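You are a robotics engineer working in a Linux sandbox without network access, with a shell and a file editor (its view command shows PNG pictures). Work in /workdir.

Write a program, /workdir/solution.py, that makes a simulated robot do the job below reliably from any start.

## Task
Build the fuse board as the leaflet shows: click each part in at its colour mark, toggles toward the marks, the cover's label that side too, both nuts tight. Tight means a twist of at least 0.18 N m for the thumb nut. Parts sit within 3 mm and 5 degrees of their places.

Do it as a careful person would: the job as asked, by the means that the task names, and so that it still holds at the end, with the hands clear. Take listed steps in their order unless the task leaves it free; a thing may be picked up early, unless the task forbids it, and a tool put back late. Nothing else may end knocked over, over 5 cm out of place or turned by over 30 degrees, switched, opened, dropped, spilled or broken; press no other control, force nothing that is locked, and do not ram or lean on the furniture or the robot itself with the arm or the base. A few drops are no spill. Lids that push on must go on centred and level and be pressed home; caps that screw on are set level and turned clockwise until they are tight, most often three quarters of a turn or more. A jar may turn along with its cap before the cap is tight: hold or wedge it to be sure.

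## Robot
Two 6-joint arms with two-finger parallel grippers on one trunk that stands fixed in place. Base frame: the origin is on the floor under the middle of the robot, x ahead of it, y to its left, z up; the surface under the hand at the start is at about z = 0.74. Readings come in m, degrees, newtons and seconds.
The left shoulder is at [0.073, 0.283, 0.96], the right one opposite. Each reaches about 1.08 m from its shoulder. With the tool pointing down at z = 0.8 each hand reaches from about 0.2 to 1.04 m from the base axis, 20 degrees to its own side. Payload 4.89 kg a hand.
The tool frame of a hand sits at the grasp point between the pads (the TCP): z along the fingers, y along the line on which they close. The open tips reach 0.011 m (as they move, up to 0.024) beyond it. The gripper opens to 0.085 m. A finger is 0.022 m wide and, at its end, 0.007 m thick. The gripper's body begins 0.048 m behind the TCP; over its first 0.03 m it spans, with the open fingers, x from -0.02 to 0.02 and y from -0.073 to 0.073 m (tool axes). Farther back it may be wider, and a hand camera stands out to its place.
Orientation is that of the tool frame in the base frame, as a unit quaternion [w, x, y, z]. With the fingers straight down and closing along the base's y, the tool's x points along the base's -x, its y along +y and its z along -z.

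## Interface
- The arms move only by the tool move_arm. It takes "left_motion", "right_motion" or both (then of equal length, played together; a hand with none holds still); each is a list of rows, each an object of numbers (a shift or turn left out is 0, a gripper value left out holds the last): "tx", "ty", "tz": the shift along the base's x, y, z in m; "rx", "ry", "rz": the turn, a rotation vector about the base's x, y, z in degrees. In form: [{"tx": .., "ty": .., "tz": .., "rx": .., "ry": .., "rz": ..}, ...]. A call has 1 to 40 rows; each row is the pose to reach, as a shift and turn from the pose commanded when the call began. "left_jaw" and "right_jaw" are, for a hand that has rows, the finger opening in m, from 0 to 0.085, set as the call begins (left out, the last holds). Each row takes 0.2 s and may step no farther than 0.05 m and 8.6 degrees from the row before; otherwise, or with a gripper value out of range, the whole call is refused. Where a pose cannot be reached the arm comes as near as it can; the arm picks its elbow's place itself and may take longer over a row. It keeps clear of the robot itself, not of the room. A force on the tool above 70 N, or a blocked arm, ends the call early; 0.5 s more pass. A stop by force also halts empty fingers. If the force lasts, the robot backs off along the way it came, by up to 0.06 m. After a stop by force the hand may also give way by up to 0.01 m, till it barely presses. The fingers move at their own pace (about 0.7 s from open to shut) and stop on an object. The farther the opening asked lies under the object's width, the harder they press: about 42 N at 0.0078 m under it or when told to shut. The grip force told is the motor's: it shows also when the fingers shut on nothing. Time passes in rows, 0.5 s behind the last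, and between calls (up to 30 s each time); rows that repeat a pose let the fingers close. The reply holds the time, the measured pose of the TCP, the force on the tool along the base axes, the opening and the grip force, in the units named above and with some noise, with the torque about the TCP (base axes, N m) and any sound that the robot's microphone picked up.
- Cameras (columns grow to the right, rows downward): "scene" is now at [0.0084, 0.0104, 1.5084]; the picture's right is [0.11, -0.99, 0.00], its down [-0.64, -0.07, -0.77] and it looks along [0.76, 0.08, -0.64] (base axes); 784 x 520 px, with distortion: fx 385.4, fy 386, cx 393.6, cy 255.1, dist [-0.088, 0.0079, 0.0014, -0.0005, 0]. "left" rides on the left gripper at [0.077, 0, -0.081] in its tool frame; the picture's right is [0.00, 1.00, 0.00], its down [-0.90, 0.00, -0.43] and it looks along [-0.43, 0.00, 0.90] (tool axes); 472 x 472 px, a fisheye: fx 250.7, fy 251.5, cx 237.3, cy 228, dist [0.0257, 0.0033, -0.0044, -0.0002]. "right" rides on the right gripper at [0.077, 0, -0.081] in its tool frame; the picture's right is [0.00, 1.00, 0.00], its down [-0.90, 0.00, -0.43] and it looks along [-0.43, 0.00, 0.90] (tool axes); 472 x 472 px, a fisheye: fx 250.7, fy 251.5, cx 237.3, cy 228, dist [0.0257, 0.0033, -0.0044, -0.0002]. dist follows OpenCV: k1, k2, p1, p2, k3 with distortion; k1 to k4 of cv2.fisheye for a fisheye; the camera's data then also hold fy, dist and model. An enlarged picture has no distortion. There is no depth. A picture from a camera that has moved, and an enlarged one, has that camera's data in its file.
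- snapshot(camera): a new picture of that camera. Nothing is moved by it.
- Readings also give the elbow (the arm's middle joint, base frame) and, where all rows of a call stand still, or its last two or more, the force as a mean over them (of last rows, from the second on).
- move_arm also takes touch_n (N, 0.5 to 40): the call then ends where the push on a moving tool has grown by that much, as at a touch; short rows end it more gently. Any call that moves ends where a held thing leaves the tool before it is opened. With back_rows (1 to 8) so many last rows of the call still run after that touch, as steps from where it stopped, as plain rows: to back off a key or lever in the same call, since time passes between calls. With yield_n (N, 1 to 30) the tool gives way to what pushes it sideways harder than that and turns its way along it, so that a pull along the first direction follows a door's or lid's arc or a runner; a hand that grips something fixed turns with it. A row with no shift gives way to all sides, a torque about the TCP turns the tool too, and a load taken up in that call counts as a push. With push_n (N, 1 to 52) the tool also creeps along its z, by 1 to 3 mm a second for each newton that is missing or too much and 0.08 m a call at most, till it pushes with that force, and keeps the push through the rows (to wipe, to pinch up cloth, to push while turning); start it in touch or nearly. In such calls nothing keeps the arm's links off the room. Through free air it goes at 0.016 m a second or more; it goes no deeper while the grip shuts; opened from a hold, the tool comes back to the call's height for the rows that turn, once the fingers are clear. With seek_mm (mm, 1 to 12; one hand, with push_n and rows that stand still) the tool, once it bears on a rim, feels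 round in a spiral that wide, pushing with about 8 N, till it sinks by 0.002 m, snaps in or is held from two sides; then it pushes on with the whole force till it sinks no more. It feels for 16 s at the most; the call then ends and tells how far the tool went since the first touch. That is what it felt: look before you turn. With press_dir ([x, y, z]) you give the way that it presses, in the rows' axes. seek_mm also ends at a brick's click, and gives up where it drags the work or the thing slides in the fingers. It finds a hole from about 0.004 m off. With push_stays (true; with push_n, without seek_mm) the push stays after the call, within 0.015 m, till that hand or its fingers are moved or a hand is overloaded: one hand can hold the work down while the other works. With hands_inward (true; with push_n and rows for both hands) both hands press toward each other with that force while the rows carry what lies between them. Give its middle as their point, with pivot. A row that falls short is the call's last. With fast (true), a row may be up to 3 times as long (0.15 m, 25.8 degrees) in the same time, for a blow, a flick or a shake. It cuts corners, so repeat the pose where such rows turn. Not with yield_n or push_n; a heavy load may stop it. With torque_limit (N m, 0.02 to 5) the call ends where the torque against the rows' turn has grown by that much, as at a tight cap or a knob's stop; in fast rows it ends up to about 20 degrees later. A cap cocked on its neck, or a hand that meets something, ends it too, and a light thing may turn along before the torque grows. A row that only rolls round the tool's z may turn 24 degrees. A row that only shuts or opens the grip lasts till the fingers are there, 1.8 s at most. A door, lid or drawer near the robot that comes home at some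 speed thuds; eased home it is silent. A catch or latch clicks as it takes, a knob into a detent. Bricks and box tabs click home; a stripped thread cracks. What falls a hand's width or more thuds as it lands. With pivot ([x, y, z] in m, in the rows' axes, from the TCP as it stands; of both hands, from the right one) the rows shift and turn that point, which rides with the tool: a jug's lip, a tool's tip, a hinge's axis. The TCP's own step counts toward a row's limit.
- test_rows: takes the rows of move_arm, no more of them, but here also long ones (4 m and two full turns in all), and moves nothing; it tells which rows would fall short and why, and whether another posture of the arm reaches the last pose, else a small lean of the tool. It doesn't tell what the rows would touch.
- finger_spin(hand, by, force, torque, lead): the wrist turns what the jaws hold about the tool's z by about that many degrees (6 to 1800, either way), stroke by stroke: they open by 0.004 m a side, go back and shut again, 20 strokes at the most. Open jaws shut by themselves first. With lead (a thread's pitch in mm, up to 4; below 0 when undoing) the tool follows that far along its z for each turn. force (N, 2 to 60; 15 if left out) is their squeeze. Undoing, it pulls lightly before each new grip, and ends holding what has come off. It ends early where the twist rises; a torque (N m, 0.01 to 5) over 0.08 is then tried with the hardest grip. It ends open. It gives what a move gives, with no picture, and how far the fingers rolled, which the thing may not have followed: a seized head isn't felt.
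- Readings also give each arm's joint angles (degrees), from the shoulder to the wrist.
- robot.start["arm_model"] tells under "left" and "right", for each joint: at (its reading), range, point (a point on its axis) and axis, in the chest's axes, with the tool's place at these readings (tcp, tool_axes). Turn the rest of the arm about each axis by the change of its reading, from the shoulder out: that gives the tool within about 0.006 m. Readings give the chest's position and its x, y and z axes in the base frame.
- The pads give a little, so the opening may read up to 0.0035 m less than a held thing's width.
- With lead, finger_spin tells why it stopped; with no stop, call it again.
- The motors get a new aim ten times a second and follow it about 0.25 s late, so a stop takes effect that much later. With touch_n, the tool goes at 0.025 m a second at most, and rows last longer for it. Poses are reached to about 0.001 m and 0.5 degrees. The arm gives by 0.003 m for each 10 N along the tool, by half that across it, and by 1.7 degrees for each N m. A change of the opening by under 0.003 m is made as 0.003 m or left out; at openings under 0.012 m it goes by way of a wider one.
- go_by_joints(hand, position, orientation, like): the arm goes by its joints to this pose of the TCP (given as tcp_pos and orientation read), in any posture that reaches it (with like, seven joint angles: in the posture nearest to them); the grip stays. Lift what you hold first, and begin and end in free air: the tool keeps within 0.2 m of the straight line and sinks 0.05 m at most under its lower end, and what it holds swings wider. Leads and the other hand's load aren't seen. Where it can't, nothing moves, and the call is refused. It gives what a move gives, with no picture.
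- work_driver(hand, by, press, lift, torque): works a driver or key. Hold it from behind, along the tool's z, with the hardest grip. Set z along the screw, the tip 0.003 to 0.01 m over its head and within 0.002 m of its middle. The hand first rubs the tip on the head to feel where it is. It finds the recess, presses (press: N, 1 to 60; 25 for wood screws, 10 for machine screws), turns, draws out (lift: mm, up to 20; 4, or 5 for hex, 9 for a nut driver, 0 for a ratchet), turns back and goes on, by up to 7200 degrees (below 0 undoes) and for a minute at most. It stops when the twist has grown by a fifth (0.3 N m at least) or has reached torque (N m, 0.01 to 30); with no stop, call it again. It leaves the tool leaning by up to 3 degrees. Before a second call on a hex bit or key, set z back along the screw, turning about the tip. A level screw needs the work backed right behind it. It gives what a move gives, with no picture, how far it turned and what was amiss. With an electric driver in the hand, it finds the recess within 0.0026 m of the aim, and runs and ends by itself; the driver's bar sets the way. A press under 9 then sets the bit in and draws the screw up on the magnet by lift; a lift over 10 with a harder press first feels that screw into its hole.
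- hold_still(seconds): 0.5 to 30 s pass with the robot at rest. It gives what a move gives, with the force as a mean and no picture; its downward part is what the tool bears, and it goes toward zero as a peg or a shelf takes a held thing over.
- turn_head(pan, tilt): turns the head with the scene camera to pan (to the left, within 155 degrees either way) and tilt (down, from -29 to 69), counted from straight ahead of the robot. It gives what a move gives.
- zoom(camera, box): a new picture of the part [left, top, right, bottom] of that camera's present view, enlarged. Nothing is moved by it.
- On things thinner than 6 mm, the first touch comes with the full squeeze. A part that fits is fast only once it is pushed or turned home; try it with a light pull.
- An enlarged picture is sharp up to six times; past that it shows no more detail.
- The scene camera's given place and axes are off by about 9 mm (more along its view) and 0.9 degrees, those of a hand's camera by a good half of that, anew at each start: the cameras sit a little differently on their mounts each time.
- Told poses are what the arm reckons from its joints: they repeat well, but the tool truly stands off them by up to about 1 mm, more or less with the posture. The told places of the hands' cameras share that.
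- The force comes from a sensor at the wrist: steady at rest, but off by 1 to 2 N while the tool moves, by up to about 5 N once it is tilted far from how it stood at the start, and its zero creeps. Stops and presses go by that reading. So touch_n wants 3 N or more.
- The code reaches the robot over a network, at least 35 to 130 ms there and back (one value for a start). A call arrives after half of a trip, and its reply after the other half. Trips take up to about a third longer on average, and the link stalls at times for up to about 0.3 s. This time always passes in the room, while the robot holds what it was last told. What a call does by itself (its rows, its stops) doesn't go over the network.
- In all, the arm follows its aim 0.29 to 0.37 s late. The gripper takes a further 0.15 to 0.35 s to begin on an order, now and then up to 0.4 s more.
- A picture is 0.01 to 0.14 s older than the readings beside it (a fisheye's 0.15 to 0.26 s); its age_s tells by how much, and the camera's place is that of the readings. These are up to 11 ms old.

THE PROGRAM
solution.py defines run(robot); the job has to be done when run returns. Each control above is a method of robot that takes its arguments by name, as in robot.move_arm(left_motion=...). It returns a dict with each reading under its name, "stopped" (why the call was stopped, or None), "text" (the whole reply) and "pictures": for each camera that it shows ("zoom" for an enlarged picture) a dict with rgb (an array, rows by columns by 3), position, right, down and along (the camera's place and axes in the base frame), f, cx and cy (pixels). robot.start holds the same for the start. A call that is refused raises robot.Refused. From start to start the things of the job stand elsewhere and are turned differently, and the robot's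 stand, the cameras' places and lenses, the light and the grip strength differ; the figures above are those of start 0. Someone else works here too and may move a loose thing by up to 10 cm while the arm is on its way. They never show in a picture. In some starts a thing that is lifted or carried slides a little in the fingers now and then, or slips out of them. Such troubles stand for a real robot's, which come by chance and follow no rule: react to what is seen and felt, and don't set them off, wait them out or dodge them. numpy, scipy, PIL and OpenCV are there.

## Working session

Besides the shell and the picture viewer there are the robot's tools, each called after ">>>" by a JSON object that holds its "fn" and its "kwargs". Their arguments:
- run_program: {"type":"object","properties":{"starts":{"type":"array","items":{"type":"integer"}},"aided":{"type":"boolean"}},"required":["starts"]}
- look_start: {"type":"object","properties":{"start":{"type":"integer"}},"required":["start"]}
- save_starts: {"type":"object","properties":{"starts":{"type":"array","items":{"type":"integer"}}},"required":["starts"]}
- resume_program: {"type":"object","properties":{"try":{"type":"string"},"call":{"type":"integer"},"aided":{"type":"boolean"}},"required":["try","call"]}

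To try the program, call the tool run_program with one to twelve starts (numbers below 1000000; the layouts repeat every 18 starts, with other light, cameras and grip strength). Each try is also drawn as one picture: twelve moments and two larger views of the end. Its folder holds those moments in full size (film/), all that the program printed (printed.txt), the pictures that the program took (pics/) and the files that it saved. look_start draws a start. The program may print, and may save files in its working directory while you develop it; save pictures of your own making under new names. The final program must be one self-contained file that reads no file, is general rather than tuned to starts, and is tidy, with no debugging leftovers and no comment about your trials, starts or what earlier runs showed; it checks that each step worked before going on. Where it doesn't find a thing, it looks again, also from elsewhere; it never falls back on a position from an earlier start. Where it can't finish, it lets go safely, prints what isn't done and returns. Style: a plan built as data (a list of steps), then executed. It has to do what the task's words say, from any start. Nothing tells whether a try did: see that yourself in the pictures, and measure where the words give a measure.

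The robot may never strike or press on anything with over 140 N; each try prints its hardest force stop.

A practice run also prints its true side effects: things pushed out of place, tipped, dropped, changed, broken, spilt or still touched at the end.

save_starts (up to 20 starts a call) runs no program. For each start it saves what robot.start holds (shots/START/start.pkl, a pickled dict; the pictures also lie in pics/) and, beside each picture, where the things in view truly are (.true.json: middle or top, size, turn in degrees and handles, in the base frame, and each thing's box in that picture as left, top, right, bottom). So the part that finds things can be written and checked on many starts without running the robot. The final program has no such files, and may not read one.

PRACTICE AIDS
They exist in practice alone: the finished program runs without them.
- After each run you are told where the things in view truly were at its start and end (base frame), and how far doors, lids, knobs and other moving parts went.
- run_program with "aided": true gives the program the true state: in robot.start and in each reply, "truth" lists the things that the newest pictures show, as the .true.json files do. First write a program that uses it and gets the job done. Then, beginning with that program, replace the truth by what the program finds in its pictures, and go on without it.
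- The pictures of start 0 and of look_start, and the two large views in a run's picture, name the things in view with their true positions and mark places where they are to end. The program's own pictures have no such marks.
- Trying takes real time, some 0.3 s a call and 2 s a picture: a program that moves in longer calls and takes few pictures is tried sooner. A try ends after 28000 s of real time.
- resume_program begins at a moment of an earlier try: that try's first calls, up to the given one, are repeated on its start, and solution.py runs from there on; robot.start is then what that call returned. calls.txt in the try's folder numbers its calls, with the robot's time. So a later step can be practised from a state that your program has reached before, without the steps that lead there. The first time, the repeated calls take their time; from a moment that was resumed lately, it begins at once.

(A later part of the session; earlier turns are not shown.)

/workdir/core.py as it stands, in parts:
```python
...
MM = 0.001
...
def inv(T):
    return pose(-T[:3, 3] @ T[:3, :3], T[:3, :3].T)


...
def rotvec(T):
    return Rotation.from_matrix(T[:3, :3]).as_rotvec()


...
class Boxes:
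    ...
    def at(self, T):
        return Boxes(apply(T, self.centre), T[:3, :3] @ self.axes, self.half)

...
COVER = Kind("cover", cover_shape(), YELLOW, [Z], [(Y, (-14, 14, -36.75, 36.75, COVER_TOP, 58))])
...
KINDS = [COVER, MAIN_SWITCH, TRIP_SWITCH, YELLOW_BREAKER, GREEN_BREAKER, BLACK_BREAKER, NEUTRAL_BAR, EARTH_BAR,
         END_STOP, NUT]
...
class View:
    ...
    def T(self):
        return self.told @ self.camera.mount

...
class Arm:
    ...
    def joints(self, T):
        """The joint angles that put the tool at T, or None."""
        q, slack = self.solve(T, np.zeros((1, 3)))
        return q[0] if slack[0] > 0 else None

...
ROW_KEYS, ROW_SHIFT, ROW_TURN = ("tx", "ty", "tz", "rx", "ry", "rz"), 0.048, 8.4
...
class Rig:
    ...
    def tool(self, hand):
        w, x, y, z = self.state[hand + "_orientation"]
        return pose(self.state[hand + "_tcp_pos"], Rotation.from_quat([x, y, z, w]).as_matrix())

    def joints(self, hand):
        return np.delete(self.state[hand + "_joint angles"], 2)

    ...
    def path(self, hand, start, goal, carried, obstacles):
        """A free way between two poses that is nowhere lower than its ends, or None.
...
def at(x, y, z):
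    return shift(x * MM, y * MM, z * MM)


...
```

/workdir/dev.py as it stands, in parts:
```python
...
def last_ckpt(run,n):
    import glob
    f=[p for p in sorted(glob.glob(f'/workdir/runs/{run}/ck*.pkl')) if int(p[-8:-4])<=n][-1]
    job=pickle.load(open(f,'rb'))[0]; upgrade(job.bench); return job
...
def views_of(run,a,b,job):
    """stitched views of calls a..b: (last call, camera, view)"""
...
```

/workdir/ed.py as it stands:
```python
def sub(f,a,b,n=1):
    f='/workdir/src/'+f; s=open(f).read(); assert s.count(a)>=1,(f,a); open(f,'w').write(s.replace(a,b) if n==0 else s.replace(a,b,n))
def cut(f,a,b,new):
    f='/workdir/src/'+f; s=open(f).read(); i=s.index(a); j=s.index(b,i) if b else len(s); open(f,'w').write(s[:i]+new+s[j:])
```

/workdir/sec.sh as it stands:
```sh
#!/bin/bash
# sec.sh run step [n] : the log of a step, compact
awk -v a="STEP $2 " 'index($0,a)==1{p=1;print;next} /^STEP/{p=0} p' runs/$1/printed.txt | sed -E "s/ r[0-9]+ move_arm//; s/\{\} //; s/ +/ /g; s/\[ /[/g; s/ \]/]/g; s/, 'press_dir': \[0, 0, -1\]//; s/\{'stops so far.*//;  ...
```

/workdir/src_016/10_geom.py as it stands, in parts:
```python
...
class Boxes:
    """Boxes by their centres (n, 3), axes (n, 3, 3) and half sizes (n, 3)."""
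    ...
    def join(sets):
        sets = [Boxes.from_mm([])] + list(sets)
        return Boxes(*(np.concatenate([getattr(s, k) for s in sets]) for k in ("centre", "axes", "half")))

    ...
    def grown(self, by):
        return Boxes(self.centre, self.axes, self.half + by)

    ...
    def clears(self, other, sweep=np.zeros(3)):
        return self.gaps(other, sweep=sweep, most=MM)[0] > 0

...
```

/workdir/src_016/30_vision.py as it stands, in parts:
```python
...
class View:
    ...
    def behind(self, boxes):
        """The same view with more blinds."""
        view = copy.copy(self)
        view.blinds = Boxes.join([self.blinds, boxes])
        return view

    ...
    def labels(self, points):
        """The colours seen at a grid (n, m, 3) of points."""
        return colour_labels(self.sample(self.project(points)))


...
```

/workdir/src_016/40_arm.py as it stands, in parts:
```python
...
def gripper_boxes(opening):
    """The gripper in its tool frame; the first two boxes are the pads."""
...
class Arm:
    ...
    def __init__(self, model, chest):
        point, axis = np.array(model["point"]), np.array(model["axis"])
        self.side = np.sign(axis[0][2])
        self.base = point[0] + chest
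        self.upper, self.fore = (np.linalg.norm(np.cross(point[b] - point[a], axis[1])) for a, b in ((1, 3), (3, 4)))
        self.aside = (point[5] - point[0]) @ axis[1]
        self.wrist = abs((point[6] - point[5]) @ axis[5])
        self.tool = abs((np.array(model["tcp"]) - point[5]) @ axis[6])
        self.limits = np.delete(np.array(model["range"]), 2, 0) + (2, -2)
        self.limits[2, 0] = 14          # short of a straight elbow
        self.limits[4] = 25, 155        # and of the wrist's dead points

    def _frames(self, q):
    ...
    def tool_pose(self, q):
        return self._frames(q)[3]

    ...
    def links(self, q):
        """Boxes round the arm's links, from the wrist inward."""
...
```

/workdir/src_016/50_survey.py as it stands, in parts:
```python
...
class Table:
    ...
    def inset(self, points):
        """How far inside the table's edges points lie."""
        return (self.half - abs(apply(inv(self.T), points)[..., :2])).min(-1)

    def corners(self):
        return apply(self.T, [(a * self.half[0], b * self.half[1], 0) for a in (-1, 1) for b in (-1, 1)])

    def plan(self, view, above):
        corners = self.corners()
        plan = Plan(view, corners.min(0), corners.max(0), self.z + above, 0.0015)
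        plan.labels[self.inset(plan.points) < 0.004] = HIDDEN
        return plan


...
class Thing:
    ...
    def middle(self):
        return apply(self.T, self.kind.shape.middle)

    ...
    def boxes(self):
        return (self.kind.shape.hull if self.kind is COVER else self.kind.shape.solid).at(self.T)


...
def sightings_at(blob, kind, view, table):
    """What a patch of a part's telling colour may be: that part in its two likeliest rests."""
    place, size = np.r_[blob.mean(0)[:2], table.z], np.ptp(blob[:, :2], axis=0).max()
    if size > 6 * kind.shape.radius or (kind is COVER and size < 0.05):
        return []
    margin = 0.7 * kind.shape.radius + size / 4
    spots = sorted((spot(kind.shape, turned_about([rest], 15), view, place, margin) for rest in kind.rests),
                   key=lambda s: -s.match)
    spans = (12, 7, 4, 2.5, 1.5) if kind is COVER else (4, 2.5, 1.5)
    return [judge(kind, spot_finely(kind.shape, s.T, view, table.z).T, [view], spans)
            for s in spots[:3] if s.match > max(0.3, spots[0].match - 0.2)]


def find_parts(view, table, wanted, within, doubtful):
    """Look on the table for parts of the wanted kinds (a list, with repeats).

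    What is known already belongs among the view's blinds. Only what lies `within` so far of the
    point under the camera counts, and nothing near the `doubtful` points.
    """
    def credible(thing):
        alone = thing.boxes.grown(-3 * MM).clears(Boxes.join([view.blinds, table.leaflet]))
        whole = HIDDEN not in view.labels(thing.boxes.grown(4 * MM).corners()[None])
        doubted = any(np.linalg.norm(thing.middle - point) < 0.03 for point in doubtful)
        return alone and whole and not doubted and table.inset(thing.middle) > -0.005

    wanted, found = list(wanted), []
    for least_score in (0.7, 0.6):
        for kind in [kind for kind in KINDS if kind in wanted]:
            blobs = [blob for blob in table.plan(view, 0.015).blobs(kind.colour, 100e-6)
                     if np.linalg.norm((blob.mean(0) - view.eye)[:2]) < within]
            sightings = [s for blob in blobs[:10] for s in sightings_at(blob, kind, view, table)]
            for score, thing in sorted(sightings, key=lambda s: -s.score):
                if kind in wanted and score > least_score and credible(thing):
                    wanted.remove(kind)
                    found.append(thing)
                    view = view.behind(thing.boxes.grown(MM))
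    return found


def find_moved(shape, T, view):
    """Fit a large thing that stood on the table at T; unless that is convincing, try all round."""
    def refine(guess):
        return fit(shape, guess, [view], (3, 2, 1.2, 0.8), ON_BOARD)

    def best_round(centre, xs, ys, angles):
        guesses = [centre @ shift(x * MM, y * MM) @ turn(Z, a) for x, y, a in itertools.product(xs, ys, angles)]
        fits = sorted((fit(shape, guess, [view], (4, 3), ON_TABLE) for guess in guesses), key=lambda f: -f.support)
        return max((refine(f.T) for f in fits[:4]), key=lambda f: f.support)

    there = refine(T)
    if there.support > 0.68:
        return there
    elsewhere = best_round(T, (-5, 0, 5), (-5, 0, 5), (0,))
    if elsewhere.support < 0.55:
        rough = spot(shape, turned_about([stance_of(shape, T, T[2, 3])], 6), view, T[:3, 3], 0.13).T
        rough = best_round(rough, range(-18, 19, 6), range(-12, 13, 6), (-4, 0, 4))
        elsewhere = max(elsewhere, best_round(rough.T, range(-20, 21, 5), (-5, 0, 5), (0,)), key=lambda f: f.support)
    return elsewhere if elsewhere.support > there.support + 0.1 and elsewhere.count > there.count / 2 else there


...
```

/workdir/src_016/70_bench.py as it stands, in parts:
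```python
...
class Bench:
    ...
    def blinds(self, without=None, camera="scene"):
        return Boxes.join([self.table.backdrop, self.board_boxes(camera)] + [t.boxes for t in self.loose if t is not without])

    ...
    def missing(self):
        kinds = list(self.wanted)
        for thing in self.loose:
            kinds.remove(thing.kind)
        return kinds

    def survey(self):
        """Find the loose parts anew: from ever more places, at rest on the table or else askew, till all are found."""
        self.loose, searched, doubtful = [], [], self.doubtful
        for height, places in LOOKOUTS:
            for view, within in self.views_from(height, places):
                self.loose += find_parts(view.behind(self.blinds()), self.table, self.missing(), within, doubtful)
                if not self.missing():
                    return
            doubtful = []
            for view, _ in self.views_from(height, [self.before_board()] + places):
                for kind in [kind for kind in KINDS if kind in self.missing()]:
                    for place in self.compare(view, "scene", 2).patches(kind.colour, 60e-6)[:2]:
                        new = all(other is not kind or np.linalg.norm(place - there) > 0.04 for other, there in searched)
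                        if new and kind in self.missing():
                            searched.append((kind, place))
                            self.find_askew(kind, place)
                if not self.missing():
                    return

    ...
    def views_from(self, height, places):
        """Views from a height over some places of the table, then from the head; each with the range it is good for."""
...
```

```bash
cd /workdir && cat > t19.py <<'E'
from dev import *
job=last_ckpt('016_start48',385); arm=job.rig.arms['right']
Z0=np.zeros((1,3))
def gaps(q):
    q=np.array(q,float); t=arm.tool_pose(q); L=arm.links(q); G=gripper_boxes(.08).at(t)
    return [[round(float(A.gaps(L[i:i+1],Z0,most=.3)[0]),3) for i in (1,2,3)] for A in (G[-1:],G[:-1],L[:1])]
print('fail',gaps([40,47,92,147,150,-100]))
for q4 in (90,120,135,145,150,155,30):
    for q5 in (-100,0,100): print(q4,q5,gaps([40,47,92,147,q4,q5]))
q=np.array([40,47,92,147,150,-100.]); u,f,w,t=arm._frames(q)
print(arm.links(q).centre.round(3), arm.upper,arm.fore,arm.aside,arm.wrist,arm.tool)
E
python3 t19.py; grep -h "^PLAN" runs/016*/printed.txt | wc -l;  grep -h "^PLAN" runs/01[3-6]*/printed.txt | sed -E 's/.*lean ([0-9]+)->([0-9]+).*/\1 \2/' | awk '{m=($1>$2?$1:$2); h[int(m/10)*10]++} END{for(k in h) print k,h[k]}' | sort -n
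```

```text
fail [[0.079, 0.047, 0.061], [-0.003, 0.01, 0.034], [-0.046, 0.012, 0.032]]
90 -100 [[0.077, 0.075, 0.15], [0.012, 0.019, 0.085], [-0.046, 0.017, 0.036]]
90 0 [[0.077, 0.075, 0.1], [0.012, 0.02, 0.077], [-0.04, 0.018, 0.042]]
90 100 [[0.077, 0.075, 0.159], [0.012, 0.014, 0.074], [-0.046, 0.012, 0.052]]
120 -100 [[0.062, 0.058, 0.098], [-0.003, 0.019, 0.057], [-0.046, 0.014, 0.044]]
120 0 [[0.062, 0.051, 0.08], [-0.003, 0.02, 0.056], [-0.04, 0.018, 0.048]]
120 100 [[0.079, 0.082, 0.149], [-0.003, 0.014, 0.056], [-0.046, 0.012, 0.053]]
135 -100 [[0.067, 0.049, 0.07], [-0.004, 0.018, 0.042], [-0.046, 0.012, 0.039]]
135 0 [[0.061, 0.029, 0.061], [-0.004, 0.02, 0.044], [-0.04, 0.018, 0.041]]
135 100 [[0.067, 0.073, 0.14], [-0.004, 0.014, 0.048], [-0.046, 0.012, 0.046]]
145 -100 [[0.076, 0.047, 0.063], [-0.004, 0.016, 0.035], [-0.046, 0.012, 0.033]]
145 0 [[0.061, 0.011, 0.046], [-0.004, 0.02, 0.037], [-0.04, 0.018, 0.034]]
145 100 [[0.061, 0.062, 0.131], [-0.004, 0.014, 0.041], [-0.046, 0.012, 0.038]]
150 -100 [[0.079, 0.047, 0.061], [-0.003, 0.01, 0.034], [-0.046, 0.012, 0.032]]
150 0 [[0.062, 0.002, 0.038], [-0.003, 0.02, 0.033], [-0.04, 0.018, 0.03]]
150 100 [[0.062, 0.056, 0.125], [-0.003, 0.014, 0.036], [-0.046, 0.012, 0.034]]
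155 -100 [[0.081, 0.047, 0.058], [-0.001, -0.003, 0.033], [-0.046, 0.012, 0.031]]
155 0 [[0.064, -0.008, 0.03], [-0.001, 0.02, 0.029], [-0.04, 0.018, 0.026]]
155 100 [[0.064, 0.048, 0.119], [-0.001, 0.013, 0.032], [-0.046, 0.012, 0.029]]
30 -100 [[0.062, 0.096, 0.206], [-0.003, 0.033, 0.137], [-0.046, 0.012, 0.031]]
30 0 [[0.062, 0.096, 0.18], [-0.003, 0.031, 0.136], [-0.04, 0.018, 0.031]]
30 100 [[0.079, 0.124, 0.21], [-0.003, 0.031, 0.134], [-0.046, 0.012, 0.03]]
[[ 0.483  0.113  0.969]
 [ 0.425  0.061  0.957]
 [ 0.468 -0.023  0.954]
 [ 0.392 -0.132  1.102]
 [ 0.112 -0.24   1.105]] 0.4249960855730302 0.3920066318255935 0.13398052 0.10005796000000002 0.24208145999999997
209
0 333
10 31
20 12
30 2
40 32
50 170
60 49
```

```bash
cd /workdir && cat > solution.py <<'E'
import sys; sys.path.insert(0,'/workdir')
import dev
from core import *
def run(robot):
    rig=Rig(robot); arm=rig.arms['right']
    base=rig.tool('right'); q0=rig.joints('right')
    def test(name,qa,qb):
        qa,qb=np.array(qa,float),np.array(qb,float)
        qs=[q0+(qa-q0)*k/10 for k in range(1,11)]+[qa+(qb-qa)*k/30 for k in range(1,31)]
        P=[arm.tool_pose(q) for q in qs]
        motion=[np.r_[T[:3,3]-base[:3,3],np.degrees(rotvec(T@inv(base)))] for T in P]
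        motion=[dict(zip(ROW_KEYS,r.round(5).tolist())) for r in motion]
        try:
            r=robot.test_rows(right_motion=motion); print(name,qa,qb,r['text'][:260].replace('\n',' '))
        except robot.Refused as e: print(name,'refused',e)
    for sh,el in ((47,92),(20,110),(60,70)):
        test('pan',[20,sh,el,sh+el,90,0],[80,sh,el,sh+el,90,0])
    for w3 in (-100,-50,0,100):
        test('w2',[0,47,92,147,110,w3],[0,47,92,147,170,w3])
    test('w2 pan40',[40,47,92,147,110,-100],[40,47,92,147,170,-100])
    for w3 in (-100,0):
        test('w2low',[0,47,92,147,70,w3],[0,47,92,147,10,w3])
E
```

```text
(no output)
```

>>> {"fn": "run_program", "kwargs": {"starts": [0], "aided": true}}

```text
start 0: the program ran to its end; ended at 1 s after 10 calls; force stops 0; side effects: none; picture: runs/017_start0/film.png
truly, at the start (base frame, m): fuse board cover middle [0.817, 0.399, 0.769], turned -103.0 degrees; main switch middle [0.925, -0.013, 0.758], turned -56.0 degrees; trip switch middle [0.885, -0.409, 0.758], turned 57.0 degrees; yellow breaker middle [0.919, -0.131, 0.749], turned -169.0 degrees; black breaker middle [0.703, -0.459, 0.749], turned -164.0 degrees; black breaker middle [0.55, -0.288, 0.749], turned -144.0 degrees; yellow breaker middle [0.687, -0.257, 0.749], turned -144.0 degrees; green breaker middle [1.028, -0.231, 0.749], turned 89.0 degrees; green breaker middle [0.618, -0.084, 0.749], turned -138.0 degrees; end stop middle [0.586, -0.165, 0.745], turned 130.0 degrees; thumb nut middle [0.599, 0.352, 0.748], turned -37.0 degrees; end stop middle [0.586, 0.055, 0.745], turned 107.0 degrees; thumb nut middle [0.582, 0.151, 0.748], turned 35.0 degrees; neutral bar middle [0.912, 0.134, 0.747], turned 145.0 degrees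; neutral bar middle [0.73, -0.157, 0.747], turned -134.0 degrees; earth bar middle [0.661, 0.25, 0.747], turned -107.0 degrees
truly, at the end (base frame, m): fuse board cover middle [0.817, 0.399, 0.769], turned -103.0 degrees; main switch middle [0.925, -0.013, 0.758], turned -56.0 degrees; trip switch middle [0.885, -0.409, 0.758], turned 57.0 degrees; yellow breaker middle [0.919, -0.131, 0.749], turned -169.0 degrees; black breaker middle [0.703, -0.459, 0.749], turned -164.0 degrees; black breaker middle [0.55, -0.288, 0.749], turned -144.0 degrees; yellow breaker middle [0.687, -0.257, 0.749], turned -144.0 degrees; green breaker middle [1.028, -0.231, 0.749], turned 89.0 degrees; green breaker middle [0.618, -0.084, 0.749], turned -138.0 degrees; end stop middle [0.586, -0.165, 0.745], turned 130.0 degrees; thumb nut middle [0.599, 0.352, 0.748], turned -37.0 degrees; end stop middle [0.586, 0.055, 0.745], turned 107.0 degrees; thumb nut middle [0.582, 0.151, 0.748], turned 35.0 degrees; neutral bar middle [0.912, 0.134, 0.747], turned 145.0 degrees; neutral bar middle [0.73, -0.157, 0.747], turned -134.0 degrees; earth bar middle [0.661, 0.25, 0.747], turned -107.0 degrees
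pan [ 20.  47.  92. 139.  90.   0.] [ 80.  47.  92. 139.  90.   0.] right hand would fall short: row 32, 33, 34, 35, 36, 37, 38, 39, 40 (row 32: the arm would meet the robot's body; short by 0.004 m and 0.0 degrees; no clear posture reaches the last pose from here)
pan [ 20.  20. 110. 130.  90.   0.] [ 80.  20. 110. 130.  90.   0.] every row is in reach
pan [ 20.  60.  70. 130.  90.   0.] [ 80.  60.  70. 130.  90.   0.] right hand would fall short: row 34, 35, 36, 37, 38, 39, 40 (row 34: the arm would meet the robot's body; short by 0.013 m and 1.0 degrees; no clear posture reaches the last pose from here)
w2 [   0.   47.   92.  147.  110. -100.] [   0.   47.   92.  147.  170. -100.] right hand would fall short: row 30, 31, 32, 33, 34, 35, 36, 37, 38, 39, 40 (row 30: the arm would meet the robot's body; short by 0.011 m and 2.0 degrees; no clear posture reaches the last pose from here; it does with the tool turned by [-10.0, -2.0, 11.0] de
w2 [  0.  47.  92. 147. 110. -50.] [  0.  47.  92. 147. 170. -50.] every row is in reach
w2 [  0.  47.  92. 147. 110.   0.] [  0.  47.  92. 147. 170.   0.] every row is in reach
w2 [  0.  47.  92. 147. 110. 100.] [  0.  47.  92. 147. 170. 100.] right hand would fall short: row 33, 34, 35, 36, 37, 38, 39, 40 (row 33: the arm would meet the robot's body; short by 0.006 m and 1.0 degrees; no clear posture reaches the last pose from here; it does with the tool turned by [5.0, 3.0, -14.0] degrees about th
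w2 pan40 [  40.   47.   92.  147.  110. -100.] [  40.   47.   92.  147.  170. -100.] right hand would fall short: row 30, 31, 32, 33, 34, 35, 36, 37, 38, 39, 40 (row 30: the arm would meet the robot's body; short by 0.011 m and 3.0 degrees; no clear posture reaches the last pose from here; it does with the tool turned by [-2.0, 2.0, -15.0] deg
w2low [   0.   47.   92.  147.   70. -100.] [   0.   47.   92.  147.   10. -100.] every row is in reach
w2low [  0.  47.  92. 147.  70.   0.] [  0.  47.  92. 147.  10.   0.] every row is in reach
```

```bash
cd /workdir && cat ed.py t5.py && cat src/30_vision.py | sed -n 1,330p
```

```text
def sub(f,a,b,n=1):
    f='/workdir/src/'+f; s=open(f).read(); assert s.count(a)>=1,(f,a); open(f,'w').write(s.replace(a,b) if n==0 else s.replace(a,b,n))
def cut(f,a,b,new):
    f='/workdir/src/'+f; s=open(f).read(); i=s.index(a); j=s.index(b,i) if b else len(s); open(f,'w').write(s[:i]+new+s[j:])
from dev import *
import sys,glob
for r in sys.argv[1:]:
    job,_=pickle.load(open(sorted(glob.glob(f'runs/{r}/ck*.pkl'))[0],'rb')); b=upgrade(job.bench)
    b.assembly=BOARD; b.mishaps=[]
    for t in b.loose: t.askew=False
    out=[]; t0=time.time()
    for step in PLAN:
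        o=[]
        for n in range(5):
            try: thing,c=job.choose(step)
            except Setback as e: o.append('FAIL'); break
            L=lambda T:f'{np.degrees(np.arccos(min(1,-(T@c.grip)[2,2]))):.0f}'
            o.append(f"{L(c.source)}>{L(c.target)}" if not c.final or L(c.source)!='0' else '.')
            thing.T=c.target
            if c.final: b.loose.remove(thing); b.assembly=b.assembly.holding(step.kind.shape,step.seat); break
        out.append(','.join(o))
    print(r,f'{time.time()-t0:.0f}s',' '.join(out),np.round(c.grip[:3,3]*1e3,1))


# ---------------------------------------------------------------- pictures

NO_PICTURE = (255, 0, 255)          # fills what no picture shows


def colour_labels(rgb):
    """One of COLOURS for each pixel of a picture that is scaled so that lit white is 1."""
    hue, saturation, value = cv2.split(cv2.cvtColor(np.ascontiguousarray(rgb, np.float32), cv2.COLOR_RGB2HSV))
    labels = np.where(value > 0.58, WHITE, GREY).astype(np.uint8)
    cool = (hue > 190) & (hue < 250)
    labels[cool & (saturation > 0.13)] = TABLE
    labels[(value < 0.1) | ((value < 0.24) & (labels != TABLE))] = BLACK
    strong = (saturation > 0.36) & (saturation * value > np.maximum(0.05, 0.18 - 0.18 * saturation))
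    for low, high, colour in ((0, 11, RED), (335, 360, RED), (11, 34, ORANGE), (34, 70, YELLOW), (80, 175, GREEN)):
        labels[strong & (hue >= low) & (hue <= high)] = colour
    labels[cool & (saturation > 0.44) & (saturation * value > 0.25 - 0.2 * saturation)] = BLUE
    labels[strong & (abs(hue - 300) < 20)] = HIDDEN
    return labels


class Camera:
    """What is learnt of a camera: how it truly sits on its mount, and how it renders white."""

    def __init__(self, name):
        self.name, self.mount, self.white = name, np.eye(4), None


class View:
    """An enlarged (pinhole) picture. `blinds` are boxes known to hide what lies behind them."""

    def __init__(self, picture, camera, blinds=None):
        self.rgb = cv2.GaussianBlur(np.asarray(picture["rgb"], np.float32), (0, 0), 0.8)
        self.told, self.camera = told_camera_pose(picture), camera
        self.f, self.centre = picture["f"], np.array([picture["cx"], picture["cy"]]) - 0.4
        self.size = np.array(self.rgb.shape[1::-1])
        self.blinds = Boxes.join([]) if blinds is None else blinds

    def behind(self, boxes):
        """The same view with more blinds."""
        view = copy.copy(self)
        view.blinds = Boxes.join([self.blinds, boxes])
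        return view

    @property
    def T(self):
        return self.told @ self.camera.mount

    @property
    def eye(self):
        return self.T[:3, 3]

    def project(self, points):
        local = apply(inv(self.T), points)
        return self.centre + self.f * local[..., :2] / np.maximum(local[..., 2:], 1e-4)

    def shows(self, points, border=1.0):
        """Which points (n, 3) lie in the picture and before the blinds."""
        pixels = self.project(points)
        shown = ((pixels >= border) & (pixels <= self.size - 1 - border)).all(1)
        shown[shown] = self.blinds.nearest(self.eye, points[shown] - self.eye) > 1
        return shown

    def sample(self, pixels):
        """Colours at a grid (n, m, 2) of pixels, scaled so that lit white is 1."""
        pixels = pixels.astype(np.float32)
        rgb = cv2.remap(self.rgb, pixels[..., 0], pixels[..., 1], cv2.INTER_LINEAR, borderValue=NO_PICTURE)
        return rgb / self.camera.white

    def labels(self, points):
        """The colours seen at a grid (n, m, 3) of points."""
        return colour_labels(self.sample(self.project(points)))


def stitch(tiles):
    """One picture from enlarged pictures that a camera took without moving."""
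    f = np.median([tile["f"] for tile in tiles])
    low = np.min([-np.array([t["cx"], t["cy"]]) / t["f"] for t in tiles], 0)
    high = np.max([(np.shape(t["rgb"])[1::-1] - np.array([t["cx"], t["cy"]])) / t["f"] for t in tiles], 0)
    size, centre = np.int32((high - low) * f), -low * f
    rgb = np.full((size[1], size[0], 3), NO_PICTURE, np.uint8)
    for tile in sorted(tiles, key=lambda t: t["f"]):
        scale = f / tile["f"]
        offset = centre - 0.4 - scale * (np.array([tile["cx"], tile["cy"]]) - 0.4)
        cv2.warpAffine(np.ascontiguousarray(tile["rgb"], np.uint8), np.c_[scale * np.eye(2), offset], rgb.shape[1::-1],
                       rgb, cv2.INTER_LINEAR, cv2.BORDER_TRANSPARENT)
    return dict(tiles[0], rgb=rgb, f=f, cx=centre[0], cy=centre[1])


def raw_pixels(lens, points):
    """Where points (in a camera's frame) lie in its plain, distorted picture."""
    angle = np.arctan2(np.linalg.norm(points[:, :2], axis=1), points[:, 2])
    k = lens["dist"]
    if len(k) == 4:
        radius = angle * np.polyval([k[3], k[2], k[1], k[0], 1], angle ** 2)
    else:
        radius = np.tan(angle) * np.polyval([k[4], k[1], k[0], 1], np.tan(angle) ** 2)
    return unit(points[:, :2]) * radius[:, None] * lens["f"] + (lens["cx"], lens["cy"])


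def told_camera_pose(picture):
    u, _, vt = np.linalg.svd(np.array([picture[k] for k in ("right", "down", "along")], float).T)
    return pose(picture["position"], u @ vt)


# ---------------------------------------------------------------- fitting a shape to the edges in pictures

# Edge points (in the thing's frame), the pixels where they were found, the picture's normals there,
# their weights (per pixel of miss, in metres) and how many points were looked for.
Matches = namedtuple("Matches", "view point pixel normal weight index sought")


def match_edges(shape, T, view, span):
    """Look for the visible edges of the thing at T, up to `span` metres to either side."""
    e, eye = shape.edges, apply(inv(T), view.eye)
    distance = np.linalg.norm(eye - e.point, axis=1)
    sight = (eye - e.point) / distance[:, None]
    facing = dots(e.faces, sight[:, None])
    scale = view.f / apply(inv(view.T) @ T, shape.middle)[2]
    reach = float(np.clip(span * scale, 2, 30))
    wide = (facing * e.depths * scale > 1.2 * reach + 1) & (facing > 0.1)
    crease = ~e.flat & (facing > 0).all(1)
    usable = np.where(e.flat, facing[:, 0] > 0.25, wide.any(1)) & (abs(dots(e.way, sight)) < 0.95)
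    usable &= (e.colour != BLACK) | ((e.faces @ T[2, :3]).min(1) > -0.7)      # black is lost in its own shadow

    # A rounded edge shows its outline a little inside the corner.
    corner = e.faces.sum(1)
    side = unit(np.cross(e.way, sight))
    out = np.where((e.flat | (facing[:, 0] > facing[:, 1]))[:, None], e.faces[:, 1], e.faces[:, 0])
    side *= np.sign(dots(side, out))[:, None]
    bulge = np.where((crease & wide.all(1))[:, None], unit(corner), side)
    point = e.point + np.where(e.flat[:, None], 0, e.rounding[:, None] * (bulge - corner))

    k = np.nonzero(usable)[0]
    probe = e.point[k] + 0.3 * MM * np.where(e.flat[k, None], e.faces[k, 0], corner[k])
    k = k[shape.solid.nearest(eye, probe - eye) > 1]
    k = k[view.shows(apply(T, point[k]), reach + 3)]
    if not len(k):
        return Matches(view, point[k], np.zeros((0, 2)), np.zeros((0, 2)), np.zeros(0), k, k)
    pixel = view.project(apply(T, point[k]))
    along = unit(view.project(apply(T, point[k] + MM * e.way[k])) - pixel)
    normal = along[:, ::-1] * (-1, 1)
    normal *= np.sign(dots(normal, view.project(apply(T, point[k] + MM * side[k])) - pixel))[:, None]

    steps = np.arange(-reach - 3, reach + 3.01, 0.5)
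    line = pixel[:, None] + steps[:, None] * normal[:, None]
    rgb = sum(view.sample(line + o * along[:, None]) for o in (-1.5, 0, 1.5)) / 3
    slope = np.linalg.norm(rgb[:, 7:-5] - rgb[:, 5:-7], axis=2)
    steps = steps[6:-6]
    inside = LIKENESS[e.colour[k, None], colour_labels(rgb)[:, :-12]] > 0
    score = slope * np.where(inside, 1, 0.3) * np.exp(-0.5 * (steps / reach) ** 2)
    score[:, 1:-1] *= (slope[:, 1:-1] >= slope[:, :-2]) & (slope[:, 1:-1] >= slope[:, 2:])
    best = score[:, 1:-1].argmax(1) + 1
    rows = np.arange(len(k))
    near = np.clip(best[:, None] + np.arange(-3, 4), 0, len(steps) - 1)
    peak = np.maximum(slope[rows[:, None], near] - 0.6 * slope[rows, best][:, None], 0) + 1e-9
    pixel = pixel + normal * ((peak * steps[near]).sum(1) / peak.sum(1))[:, None]
    weight = np.where(crease & wide.all(1), 0.5, 1)[k] / scale
    found = score[rows, best] > 0.015
    return Matches(view, point[k][found], pixel[found], normal[found], weight[found], k[found], k)


def misses(m, T):
    """How far (m) the matched edge points of the thing at T lie from where they were found."""
    return dots(m.view.project(apply(T, m.point)) - m.pixel, m.normal) * m.weight


# How far a thing may lie off a guess: shifts (m) and turns (radians) along three axes.
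ON_TABLE = np.array([0.01, 0.01, 0.0005, 0.004, 0.004, 0.2])
ON_BOARD = np.array([0.002, 0.002, 0.0005, 0.002, 0.002, 0.003])
IN_FINGERS = np.array([0.002, 0.0005, 0.002, 0.004, 0.03, 0.004])
ANYHOW = np.array([0.01, 0.01, 0.01, 0.2, 0.2, 0.2])
EDGE_NOISE = 0.0005

Fit = namedtuple("Fit", "T support count")


def fit(shape, guess, views, spans, loose, axes=None):
    """Refine a pose on the edges in the views, searching over ever smaller spans (mm).

    `support` is the share of the `count` visible edge points that were found where they belong.
    """
    pivot, x, T = pose(apply(guess, shape.middle), axes), np.zeros(6), guess
    for span in spans:
        found = [match_edges(shape, T, view, span * MM) for view in views]
        for _ in range(4):
            miss = np.concatenate([misses(m, T) for m in found])
            slopes = np.concatenate([miss_slopes(m, T, pivot) for m in found])
            weight = 1 / (1 + (miss / (0.3 * span * MM)) ** 2) / EDGE_NOISE ** 2
            x = x - np.linalg.solve(slopes.T * weight @ slopes + np.diag(loose ** -2),
                                    slopes.T @ (weight * miss) + x / loose ** 2)
            T = pivot @ twist(x) @ inv(pivot) @ guess
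    near = sum((abs(misses(m, T)) < np.maximum(0.8 * m.weight, 0.3 * MM)).sum() for m in found)
    count = sum(len(m.sought) for m in found)
    return Fit(T, near / max(count, 1), count)


def miss_slopes(m, T, pivot):
    """How the misses change with shifts along, and turns about, the axes of `pivot`."""
    points, camera = apply(T, m.point), m.view.T
    local = apply(inv(camera), points)
    across = np.c_[m.normal, -dots(m.normal, local[:, :2]) / local[:, 2]] * (m.view.f * m.weight / local[:, 2])[:, None]
    across = across @ camera[:3, :3].T
    return np.c_[across @ pivot[:3, :3], np.cross(points - pivot[:3, 3], across) @ pivot[:3, :3]]


def calibrate(shape, sightings, guess, loose, noise=EDGE_NOISE):
    """Find the mount of one camera, and the pose of a thing, from pairs of a view and the pose it seems to show."""
    camera, x = sightings[0][0].camera, np.zeros(12)
    spread = np.r_[loose, [0.007] * 3, [0.012] * 3]

    def settle(x):
        camera.mount = twist(x[6:] * spread[6:])
        return guess @ twist(x[:6] * spread[:6])

    def residuals(x):
        T = settle(x)
        miss = np.concatenate([misses(m, T) for m in found])
        return np.r_[np.sign(miss) * np.sqrt(np.log1p((miss / scale) ** 2)) * scale / noise, x]

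    found = [match_edges(shape, T, view, MM) for view, T in sightings]
    for scale in (0.05, 0.5 * MM, 0.3 * MM):
        x = least_squares(residuals, x, max_nfev=12).x
        T = settle(x)
        found = [match_edges(shape, T, view, 1.2 * MM) for view, _ in sightings]
    return fit(shape, T, [view for view, _ in sightings], (1,), loose)


# ---------------------------------------------------------------- finding a shape by its colours

def sight_grid(view, centre, radius, count):
    """Rays from the eye through a square grid round `centre`, and the labels seen along them."""
    ahead = unit(centre - view.eye)
    side = unit(np.cross(ahead, view.T[:3, 1]))
    steps = np.linspace(-radius, radius, count)
    points = centre + steps[:, None, None] * np.cross(ahead, side) + steps[None, :, None] * side
    return (points - view.eye).reshape(-1, 3), view.labels(points)


# How well a thing's colours agree with a picture (-1 to 1), the share of it that is in sight, and
# the pixels' labels where it should show each of its colours.
Agreement = namedtuple("Agreement", "match shown labels")


def colour_match(shape, T, *views):
    pairs = []
    for view in views:
        rays, labels = sight_grid(view, apply(T, shape.middle), 1.15 * shape.radius, 90)
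        expected, depth = shape.colours_seen(T, view.eye, rays)
        body = expected >= 0
        pairs.append((expected[body], np.where(depth[body] < view.blinds.nearest(view.eye, rays[body]), labels.ravel()[body], HIDDEN)))
    expected, labels = np.concatenate(pairs, 1)
    shown = labels != HIDDEN
    return Agreement(LIKENESS[expected, labels].sum() / max(shown.sum(), 1), shown.sum() / max(len(shown), 1),
                     {colour: labels[shown & (expected == colour)] for colour in set(shape.colours)})


Spot = namedtuple("Spot", "worth match T")


def spot(shape, stances, view, place, margin):
    """Find the thing within `margin` of a place on a level surface, in one of some stances.

    A stance is a pose with the thing's middle over the origin. `worth` is the area (m2) that it explains.
    """
    cell = shape.radius / 17
    half, extra = 20, int(np.ceil(margin / cell))
    centre = place + Z * np.mean([apply(T, shape.middle)[2] for T in stances])
    rays, labels = sight_grid(view, centre, (half + extra) * cell, 2 * (half + extra) + 1)
    labels[(view.blinds.nearest(view.eye, rays) < 1).reshape(labels.shape)] = HIDDEN
    rays = rays.reshape(*labels.shape, 3)
    inner = rays[extra:len(rays) - extra, extra:len(rays) - extra].reshape(-1, 3)
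    evidence = {c: LIKENESS[c][labels] for c in set(shape.colours)}
    own = (np.max(list(evidence.values()), 0) > 0.5).astype(np.float32)
    best = Spot(-np.inf, -1, None)
    for stance in stances:
        middle = apply(stance, shape.middle)
        T = shift(*(centre - middle)) @ stance
        expected = shape.colours_seen(T, view.eye, inner)[0].reshape(2 * half + 1, -1)
        body = (expected >= 0).astype(np.float32)
        score = sum(cv2.matchTemplate(e, (expected == c).astype(np.float32), cv2.TM_CCORR) for c, e in evidence.items())
        score -= 0.3 * cv2.matchTemplate(own, cv2.dilate(body, np.ones((5, 5))) - body, cv2.TM_CCORR)
        row, column = np.unravel_index(score.argmax(), score.shape)
        if score[row, column] * cell ** 2 > best.worth:
            ray = rays[row + half, column + half]
            found = view.eye + ray * (place[2] + middle[2] - view.eye[2]) / ray[2]
            best = Spot(score[row, column] * cell ** 2, score[row, column] / body.sum(), shift(*(found - middle)) @ stance)
    return best


def turned_about(rests, step):
    return [turn(Z, angle) @ rest for rest in rests for angle in np.arange(0, 360, step)]


def stance_of(shape, T, height):
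    """The pose T brought over the origin, from a surface at that height."""
    return shift(*-(apply(T, shape.middle) * (1, 1, 0) + height * Z)) @ T


def spot_finely(shape, guess, view, height, margin=0.01):
    """As `spot`, close to a guess on a surface at that height."""
    stances = [turn(Z, angle) @ stance_of(shape, guess, height) for angle in range(-9, 10, 3)]
    return spot(shape, stances, view, np.r_[apply(guess, shape.middle)[:2], height], margin)


class Plan:
    """A view redrawn as seen from above, for things that lie at the height z."""

    def __init__(self, view, low, high, z, cell):
        xs, ys = (np.arange(low[k], high[k], cell) for k in (0, 1))
        self.points = np.stack(np.broadcast_arrays(xs[:, None], ys[None], z), 2)
        self.cell, self.labels = cell, view.labels(self.points)
        for corners in view.blinds.corners().reshape(-1, 8, 3):
            if (apply(inv(view.T), corners)[:, 2] > 0.02).any() and corners[:, 2].min() < view.eye[2] - 0.02:
                drop = np.minimum(corners[:, 2:] - view.eye[2], -0.002)
                shadow = (view.eye + (corners - view.eye) * (z - view.eye[2]) / drop)[:, :2]
                hull = cv2.convexHull(np.int32(np.clip((shadow - low[:2])[:, ::-1] / cell, -3e4, 3e4)))
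                cv2.fillConvexPoly(self.labels, hull, HIDDEN)

    def blobs(self, colour, least):
        """The points of each patch of that colour with at least that area (m2), the largest first."""
        mask = (LIKENESS[colour] > 0.5)[self.labels].astype(np.uint8)
        mask = cv2.morphologyEx(mask, cv2.MORPH_OPEN, np.ones((3, 3)))
        count, index, stats, _ = cv2.connectedComponentsWithStats(mask)
        areas = stats[:, cv2.CC_STAT_AREA] * self.cell ** 2
        return [self.points[index == k] for k in np.argsort(-areas) if k > 0 and areas[k] > least]
```

```bash
cd /workdir && python3 - <<'E'
from ed import *
sub('40_arm.py','''        self.limits[2, 0] = 14          # short of a straight elbow
        self.limits[4] = 25, 155        # and of the wrist's dead points
''','''        self.limits[0, 1] = 58          # short of the trunk,
        self.limits[2, 0] = 14          # of a straight elbow,
        self.limits[4] = 25, 147        # and of the wrist's dead point and housing
''')
sub('50_survey.py','''    place, size = np.r_[blob.mean(0)[:2], table.z], np.ptp(blob[:, :2], axis=0).max()
    if size > 6 * kind.shape.radius or (kind is COVER and size < 0.05):
        return []
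    margin = 0.7 * kind.shape.radius + size / 4
''','''    place, margin = np.r_[blob.mean(0)[:2], table.z], 0.7 * kind.shape.radius + np.ptp(blob, axis=0).max() / 4
''')
cut('50_survey.py','def find_parts(','def find_moved(','''def find_parts(view, table, wanted, within, doubtful, least_score):
    """Look on the table for parts of the wanted kinds (a list, with repeats).

    What is known already belongs among the view's blinds. Only what lies wholly in the picture and `within`
    so far of the point under the camera counts, and nothing near the `doubtful` points.
    """
    def promising(blob):
        least = 0.05 if kind is COVER else 0
        return least < np.ptp(blob, axis=0).max() < 6 * kind.shape.radius and np.hypot(*(blob.mean(0) - view.eye)[:2]) < within

    def credible(thing):
        alone = thing.boxes.grown(-3 * MM).clears(Boxes.join([view.blinds, table.leaflet]))
        doubted = any(np.linalg.norm(thing.middle - point) < 0.03 for point in doubtful)
        return alone and not doubted and table.inset(thing.middle) > -0.005

    wanted, found = list(wanted), []
    for kind in [kind for kind in KINDS if kind in wanted]:
        blobs = list(filter(promising, table.plan(view, 0.015).blobs(kind.colour, 100e-6)))
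        sightings = [s for blob in blobs[:12] for s in sightings_at(blob, kind, view, table)]
        for score, thing in sorted(sightings, key=lambda s: -s.score):
            if kind in wanted and score > least_score and credible(thing):
                view = view.behind(thing.boxes.grown(MM))
                if HIDDEN not in view.labels(thing.boxes.grown(4 * MM).corners()[None]):
                    wanted.remove(kind)
                    found.append(thing)
    return found


''')
sub('70_bench.py','''            for view, within in self.views_from(height, places):
                self.loose += find_parts(view.behind(self.blinds()), self.table, self.missing(), within, doubtful)
                if not self.missing():
                    return
''','''            for least_score, views in zip((0.7, 0.6), itertools.tee(self.views_from(height, places))):
                for view, within in views:
                    self.loose += find_parts(view.behind(self.blinds()), self.table, self.missing(), within, doubtful, least_score)
                    if not self.missing():
                        return
''')
E
python3 build.py && cat > t20.py <<'E'
"""replay the surveys of runs offline"""
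from dev import *
import re,sys
for run in sys.argv[1:]:
    txt=open(f'runs/{run}/printed.txt').read()
    for m in re.finditer(r' survey #(\d+)-(\d+)',txt):
        a,e=int(m[1]),int(m[2]); t0=time.time()
        job=last_ckpt(run,max(a,115)); b=job.bench; ref=b.loose
        V=views_of(run,a+1,min(e,a+37),job); b.loose=[]; weak=[]
        for sc in (.7,.6):
            for n,c,v in V:
                if b.missing():
                    new=find_parts(v.behind(b.blinds()),b.table,b.missing(),np.inf if c=='scene' else .7*.42,[],sc); b.loose+=new
                    if sc<.7: weak+=[t.kind.name for t in new]
        odd=[(t.kind.name,t.middle.round(3).tolist()) for t in b.loose if not any(r.kind is t.kind and np.linalg.norm(r.middle-t.middle)<.004 for r in ref)]
        print(run,a,e,len(V),'missing',[k.name for k in b.missing()],'weak',weak,'moved',odd,f'{time.time()-t0:.0f}s',flush=True)
E
(python3 t20.py 016_start40 016_start47 016_start48 016_start57 > /tmp/a.txt 2>&1 &) ; timeout 570 python3 t20.py 016_start51 016_start55; sleep 5; cat /tmp/a.txt
```

```text
016_start51 79 115 5 missing [] weak [] moved [] 10s
016_start51 169 205 5 missing [] weak [] moved [('neutral bar', [0.779, -0.101, 0.754])] 9s
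016_start51 259 295 5 missing [] weak [] moved [('neutral bar', [0.788, -0.196, 0.747])] 9s
016_start51 355 406 5 missing ['earth bar'] weak [] moved [] 8s
016_start51 437 473 5 missing [] weak [] moved [('earth bar', [0.484, 0.058, 0.747])] 8s
016_start51 528 564 5 missing [] weak [] moved [('earth bar', [0.908, 0.167, 0.753])] 8s
016_start55 79 115 5 missing [] weak [] moved [] 15s
016_start55 283 319 5 missing [] weak [] moved [('trip switch', [0.755, -0.175, 0.775])] 13s
016_start55 398 434 5 missing [] weak [] moved [('black breaker', [0.733, -0.375, 0.749])] 12s
016_start55 461 497 5 missing [] weak [] moved [('black breaker', [0.786, -0.213, 0.774])] 11s
016_start55 579 615 5 missing [] weak [] moved [('yellow breaker', [0.798, -0.214, 0.775])] 4s
016_start40 79 115 5 missing [] weak ['thumb nut', 'thumb nut'] moved [] 17s
016_start47 79 115 5 missing [] weak [] moved [] 11s
016_start47 636 699 5 missing ['cover'] weak [] moved [] 3s
016_start48 79 115 5 missing [] weak ['thumb nut'] moved [] 11s
016_start48 407 628 5 missing [] weak ['thumb nut'] moved [('black breaker', [0.644, -0.045, 0.748])] 7s
016_start48 638 674 5 missing [] weak ['thumb nut'] moved [('black breaker', [0.644, -0.045, 0.748])] 8s
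016_start57 79 115 5 missing [] weak [] moved [] 10s
016_start57 635 672 5 missing [] weak [] moved [('end stop', [0.616, 0.057, 0.744])] 3s
```

```bash
cd /workdir && ./sec.sh 016_start47 13; python3 - <<'E'
import cv2,numpy as np,glob
d='/workdir/runs/016_start47/'
fs=[d+'f0621_inspect.jpg',d+'h0699.jpg']
a=cv2.imread(fs[0]); b=cv2.imread(fs[1]); print(a.shape,b.shape)
a=cv2.resize(a,(1200,int(a.shape[0]*1200/a.shape[1])))
cv2.imwrite('/workdir/v/a.png',np.vstack([a,b]))
E
```

```text
STEP 13 cover
PLAN cover 0.1s left cost0.5 w74 lean 0->0 tcp[0. 0. 58.2] from [0.691 0.221] to [0.619 -0.1] up[0 0 1] F
 #587 t951.3 right n13 p[0.4493 -0.3596 1.2699] F[-1.1 -0.2 -0.4] o0.0616 
 #588 t955.5 left n17 {left_jaw: 0.0845} p[0.6899 0.2205 0.8542] F[0. 0.6 0.] o0.0842 
 fit examine #592 d[0.63 -0.09 0. -0.1 0.14 0.] sup0.81 n362 col[0.91 0.97] f428
 #593 t957.8 left n2 {touch_n: 5} p[0.6898 0.2196 0.8274] F[0.4 0.8 0.6] o0.0842 
 #594 t959.9 left n2 {touch_n: 5} p[0.6909 0.2203 0.7986] F[0.3 0.5 0.7] o0.0842 
 #595 t961.5 left n1 {left_jaw: 0.0615} p[0.6908 0.2203 0.7988] F[0.3 0.4 0.3] o0.0742 
 #596 t963.0 left n4 p[0.6908 0.2201 0.8934] F[0.4 0.8 -2.2] o0.0742 
 #597 t966.0 left n11 p[0.6191 -0.0993 0.8946] F[0.2 1.4 -2.] o0.0742 
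 fit refine #601 d[-0.12 1.03 -0.08 0.17 0.19 -0.11] sup0.69 n262 col[0.89 0.82] f429
 fit examine_board #605 d[-0.32 -0.56 -0.16 0.01 -0.04 -0.08] sup0.56 n844 col[0.67 0.3] f557
 #606 t970.4 left n4 {touch_n: 5} p[0.6185 -0.0984 0.8411] F[0.6 0.9 -1.7] o0.0742 
 fit refine #610 d[1.4 0.02 0.02 0.01 -0.02 0.] sup0.88 n201 col[0.92 0.81] f429
 #611 t972.0 left n3 p[0.6182 -0.0971 0.8405] F[0.5 0.6 -1.7] o0.0742 
 #612 t974.6 left n17 {touch_n: 5} p[0.6184 -0.0981 0.827] F[1.8 -3.1 -3.4] o0.0742 TOUCH@10
 #613 t993.3 left n9 {push_n: 8, seek_mm: 3} p[0.6121 -0.099 0.8127] F[9. 2.8 3.9] o0.0742 {the left tool went since the first touch: [-0.0061, -0.0009, -0.0001]}
 #614 t995.9 left n9 {push_n: 10} p[0.612 -0.0989 0.8127] F[7.7 0.9 9.8] o0.0742 
 #615 t998.4 left n9 {push_n: 2} p[0.6117 -0.0989 0.8127] F[7.7 2.6 0.7] o0.0742 
 #616 t1000.2 left n1 {left_jaw: 0.085} p[0.6118 -0.0989 0.8128] F[0.6 0.8 0.2] o0.0853 
 #617 t1001.4 left n2 p[0.6084 -0.0989 0.8437] F[0.5 0.8 -0.3] o0.0853 
 fit inspect #621 d[0.15 -1.3 -1.1 -0.54 -0.09 -0.34] sup0.33 n245 col[0.77 0.84] f427
cover: it does not sit in its place
 #622 t1005.2 left n14 p[0.4498 0.3595 1.2693] F[0. 0.5 -0.1] o0.0853 
 #623 t1008.4 right n12 p[0.6156 -0.0994 1.0393] F[-1.7 -0.7 -0.1] o0.0616 
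 fit find_board_again #629 d[-0.89 -13.62 -0.68 0.96 -0.19 -0.42] sup0.36 n1972 col[0.48 1.] f639
 #630 t1016.4 right n9 p[0.4499 -0.3602 1.27] F[-1.2 0.5 0.] o0.0616 
 fit find_board_again #636 d[-2.89 -14.47 11.91 1.04 0.68 0.45] sup0.40 n2074 col[0.59 1.] f1227
HUNT #699 cover at [0.556 -0.098 0.76] views4 guesses0.83 4.2s FOUND cover [-1 0 0][0 0 1][-0. -0. 1.]
 survey #636-699 missing [] askew [cover]
PLAN cover 0.1s right cost0.8 w74 lean 0->0 tcp[0. 0. 58.2] from [0.611 -0.1] to [0.625 -0.483] up[0 0 1]
 #700 t1068.4 right n12 {right_jaw: 0.0845} p[0.6119 -0.1005 0.8623] F[-0.9 -0.6 -0.2] o0.085 
 fit examine #704 d[0.13 0.27 0.26 -0.05 0.05 -0.02] sup0.80 n291 col[0.95 0.88] f428
 #705 t1070.4 right n2 {touch_n: 5} p[0.6121 -0.1003 0.8432] F[-0.4 -0.6 0.] o0.085 
 #706 t1072.6 right n2 {touch_n: 5} p[0.6121 -0.1013 0.8137] F[-0.3 -0.3 0.2] o0.085 
 #707 t1074.1 right n1 {right_jaw: 0.0615} p[0.6121 -0.1014 0.8137] F[-0.6 -0.2 0.6] o0.0742 
 #708 t1076.7 right n9 {touch_n: 6} p[0.6119 -0.1014 0.8431] F[-1. -1. -2.8] o0.0742 
 #709 t1078.1 right n3 p[0.6119 -0.1013 0.8943] F[-0.6 -0.6 -2.2] o0.0742 
 #710 t1083.1 right n21 p[0.6247 -0.483 0.893] F[-0.5 -0.5 -2.5] o0.0742 
 fit refine #714 d[-0.29 -0.42 0.16 -0.12 0.09 -0.16] sup0.69 n283 col[0.79 0.9] f429
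 #715 t1088.1 right n4 {touch_n: 5} p[0.6249 -0.4823 0.8028] F[-0.8 -1.1 -2.1] o0.0742 
 #716 t1090.1 right n8 {touch_n: 3} p[0.625 -0.4824 0.7993] F[-0.8 0. -2.4] o0.0742 TOUCH@7
 #717 t1091.4 right n1 {right_jaw: 0.085} p[0.6243 -0.4826 0.7989] F[-1. 0.1 -0.4] o0.0853 
 #718 t1092.6 right n2 p[0.6243 -0.4828 0.8446] F[-0.7 -0.6 -0.5] o0.0853 
PLAN cover 0.0s right cost0.4 w74 lean 0->0 tcp[0. 0. 58.2] from [0.625 -0.483] to [0.619 -0.099] up[0 0 1] F
 #719 t1094.2 right n4 {right_jaw: 0.0845} p[0.6243 -0.4836 0.8486] F[-0.4 -0.4 -0.3] o0.0853 
 fit examine #723 d[-0.22 0.76 0.22 0.12 -0.15 0.2] sup0.73 n366 col[0.89 0.98] f428
 #724 t1096.2 right n2 {touch_n: 5} p[0.6243 -0.483 0.8286] F[-0.9 0.2 0.4] o0.0853 
 #725 t1098.4 right n2 {touch_n: 5} p[0.624 -0.4827 0.7984] F[-1.1 -0.5 0.5] o0.0853 
 #726 t1099.9 right n1 {right_jaw: 0.0615} p[0.6237 -0.4829 0.7991] F[-1. -0.9 0.3] o0.0742 
 #727 t1101.5 right n4 p[0.6229 -0.4833 0.8932] F[-0.8 -0.9 -3.1] o0.0742 
 #728 t1106.5 right n21 p[0.6193 -0.1001 0.8941] F[-0.5 -0.6 -1.9] o0.0742 
 fit refine #732 d[-0.16 -0.11 -0.11 0.31 0.16 -0.21] sup0.73 n275 col[0.9 0.9] f429
 fit examine_board #736 d[-0.31 -6.67 0.07 -0.44 -0.12 -0.45] sup0.55 n785 col[0.72 0.3] f542
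 #737 t1112.4 right n4 p[0.6129 -0.1002 0.8939] F[-0.5 -0.9 -2.4] o0.0742 
 fit refine #741 d[-0.03 0.08 0.06 0.14 0.03 -0.01] sup0.74 n276 col[0.91 0.9] f429
 fit examine_board #745 d[0.02 0.05 -0.39 0.03 0.04 0.01] sup0.58 n836 col[0.75 0.3] f544
 #746 t1116.7 right n4 {touch_n: 5} p[0.6127 -0.0995 0.8407] F[-0.8 -1.1 -2.1] o0.0742 
 fit refine #750 d[0.06 0.03 0.05 0.04 -0.05 0.01] sup0.80 n239 col[0.93 0.86] f429
 #751 t1118.3 right n3 p[0.6129 -0.0995 0.841] F[-1.4 -0.6 -2.4] o0.0742 
 #752 t1122.1 right n17 {touch_n: 5} p[0.6131 -0.0991 0.8146] F[-0.4 -0.9 -2.4] o0.0742 TOUCH@16
 #753 t1124.6 right n9 {push_n: 10} p[0.6132 -0.0993 0.8136] F[-3.3 -2.5 6.1] o0.0742 
 #754 t1127.2 right n9 {push_n: 2} p[0.6132 -0.0993 0.8137] F[-2.2 -2.4 0.9] o0.0742 
 #755 t1128.5 right n1 {right_jaw: 0.085} p[0.6133 -0.0992 0.8137] F[-1.3 -0.2 0.1] o0.0853 
 #756 t1129.7 right n2 p[0.6123 -0.0992 0.8448] F[-0.8 0.1 0.5] o0.0853 
 fit inspect #760 d[-0.41 0.97 0.99 0.26 0.21 0.34] sup0.92 n257 col[0.96 0.88] f428
CKPT 760 done 13 rss 375
(880, 926, 3) (300, 1200, 3)
```

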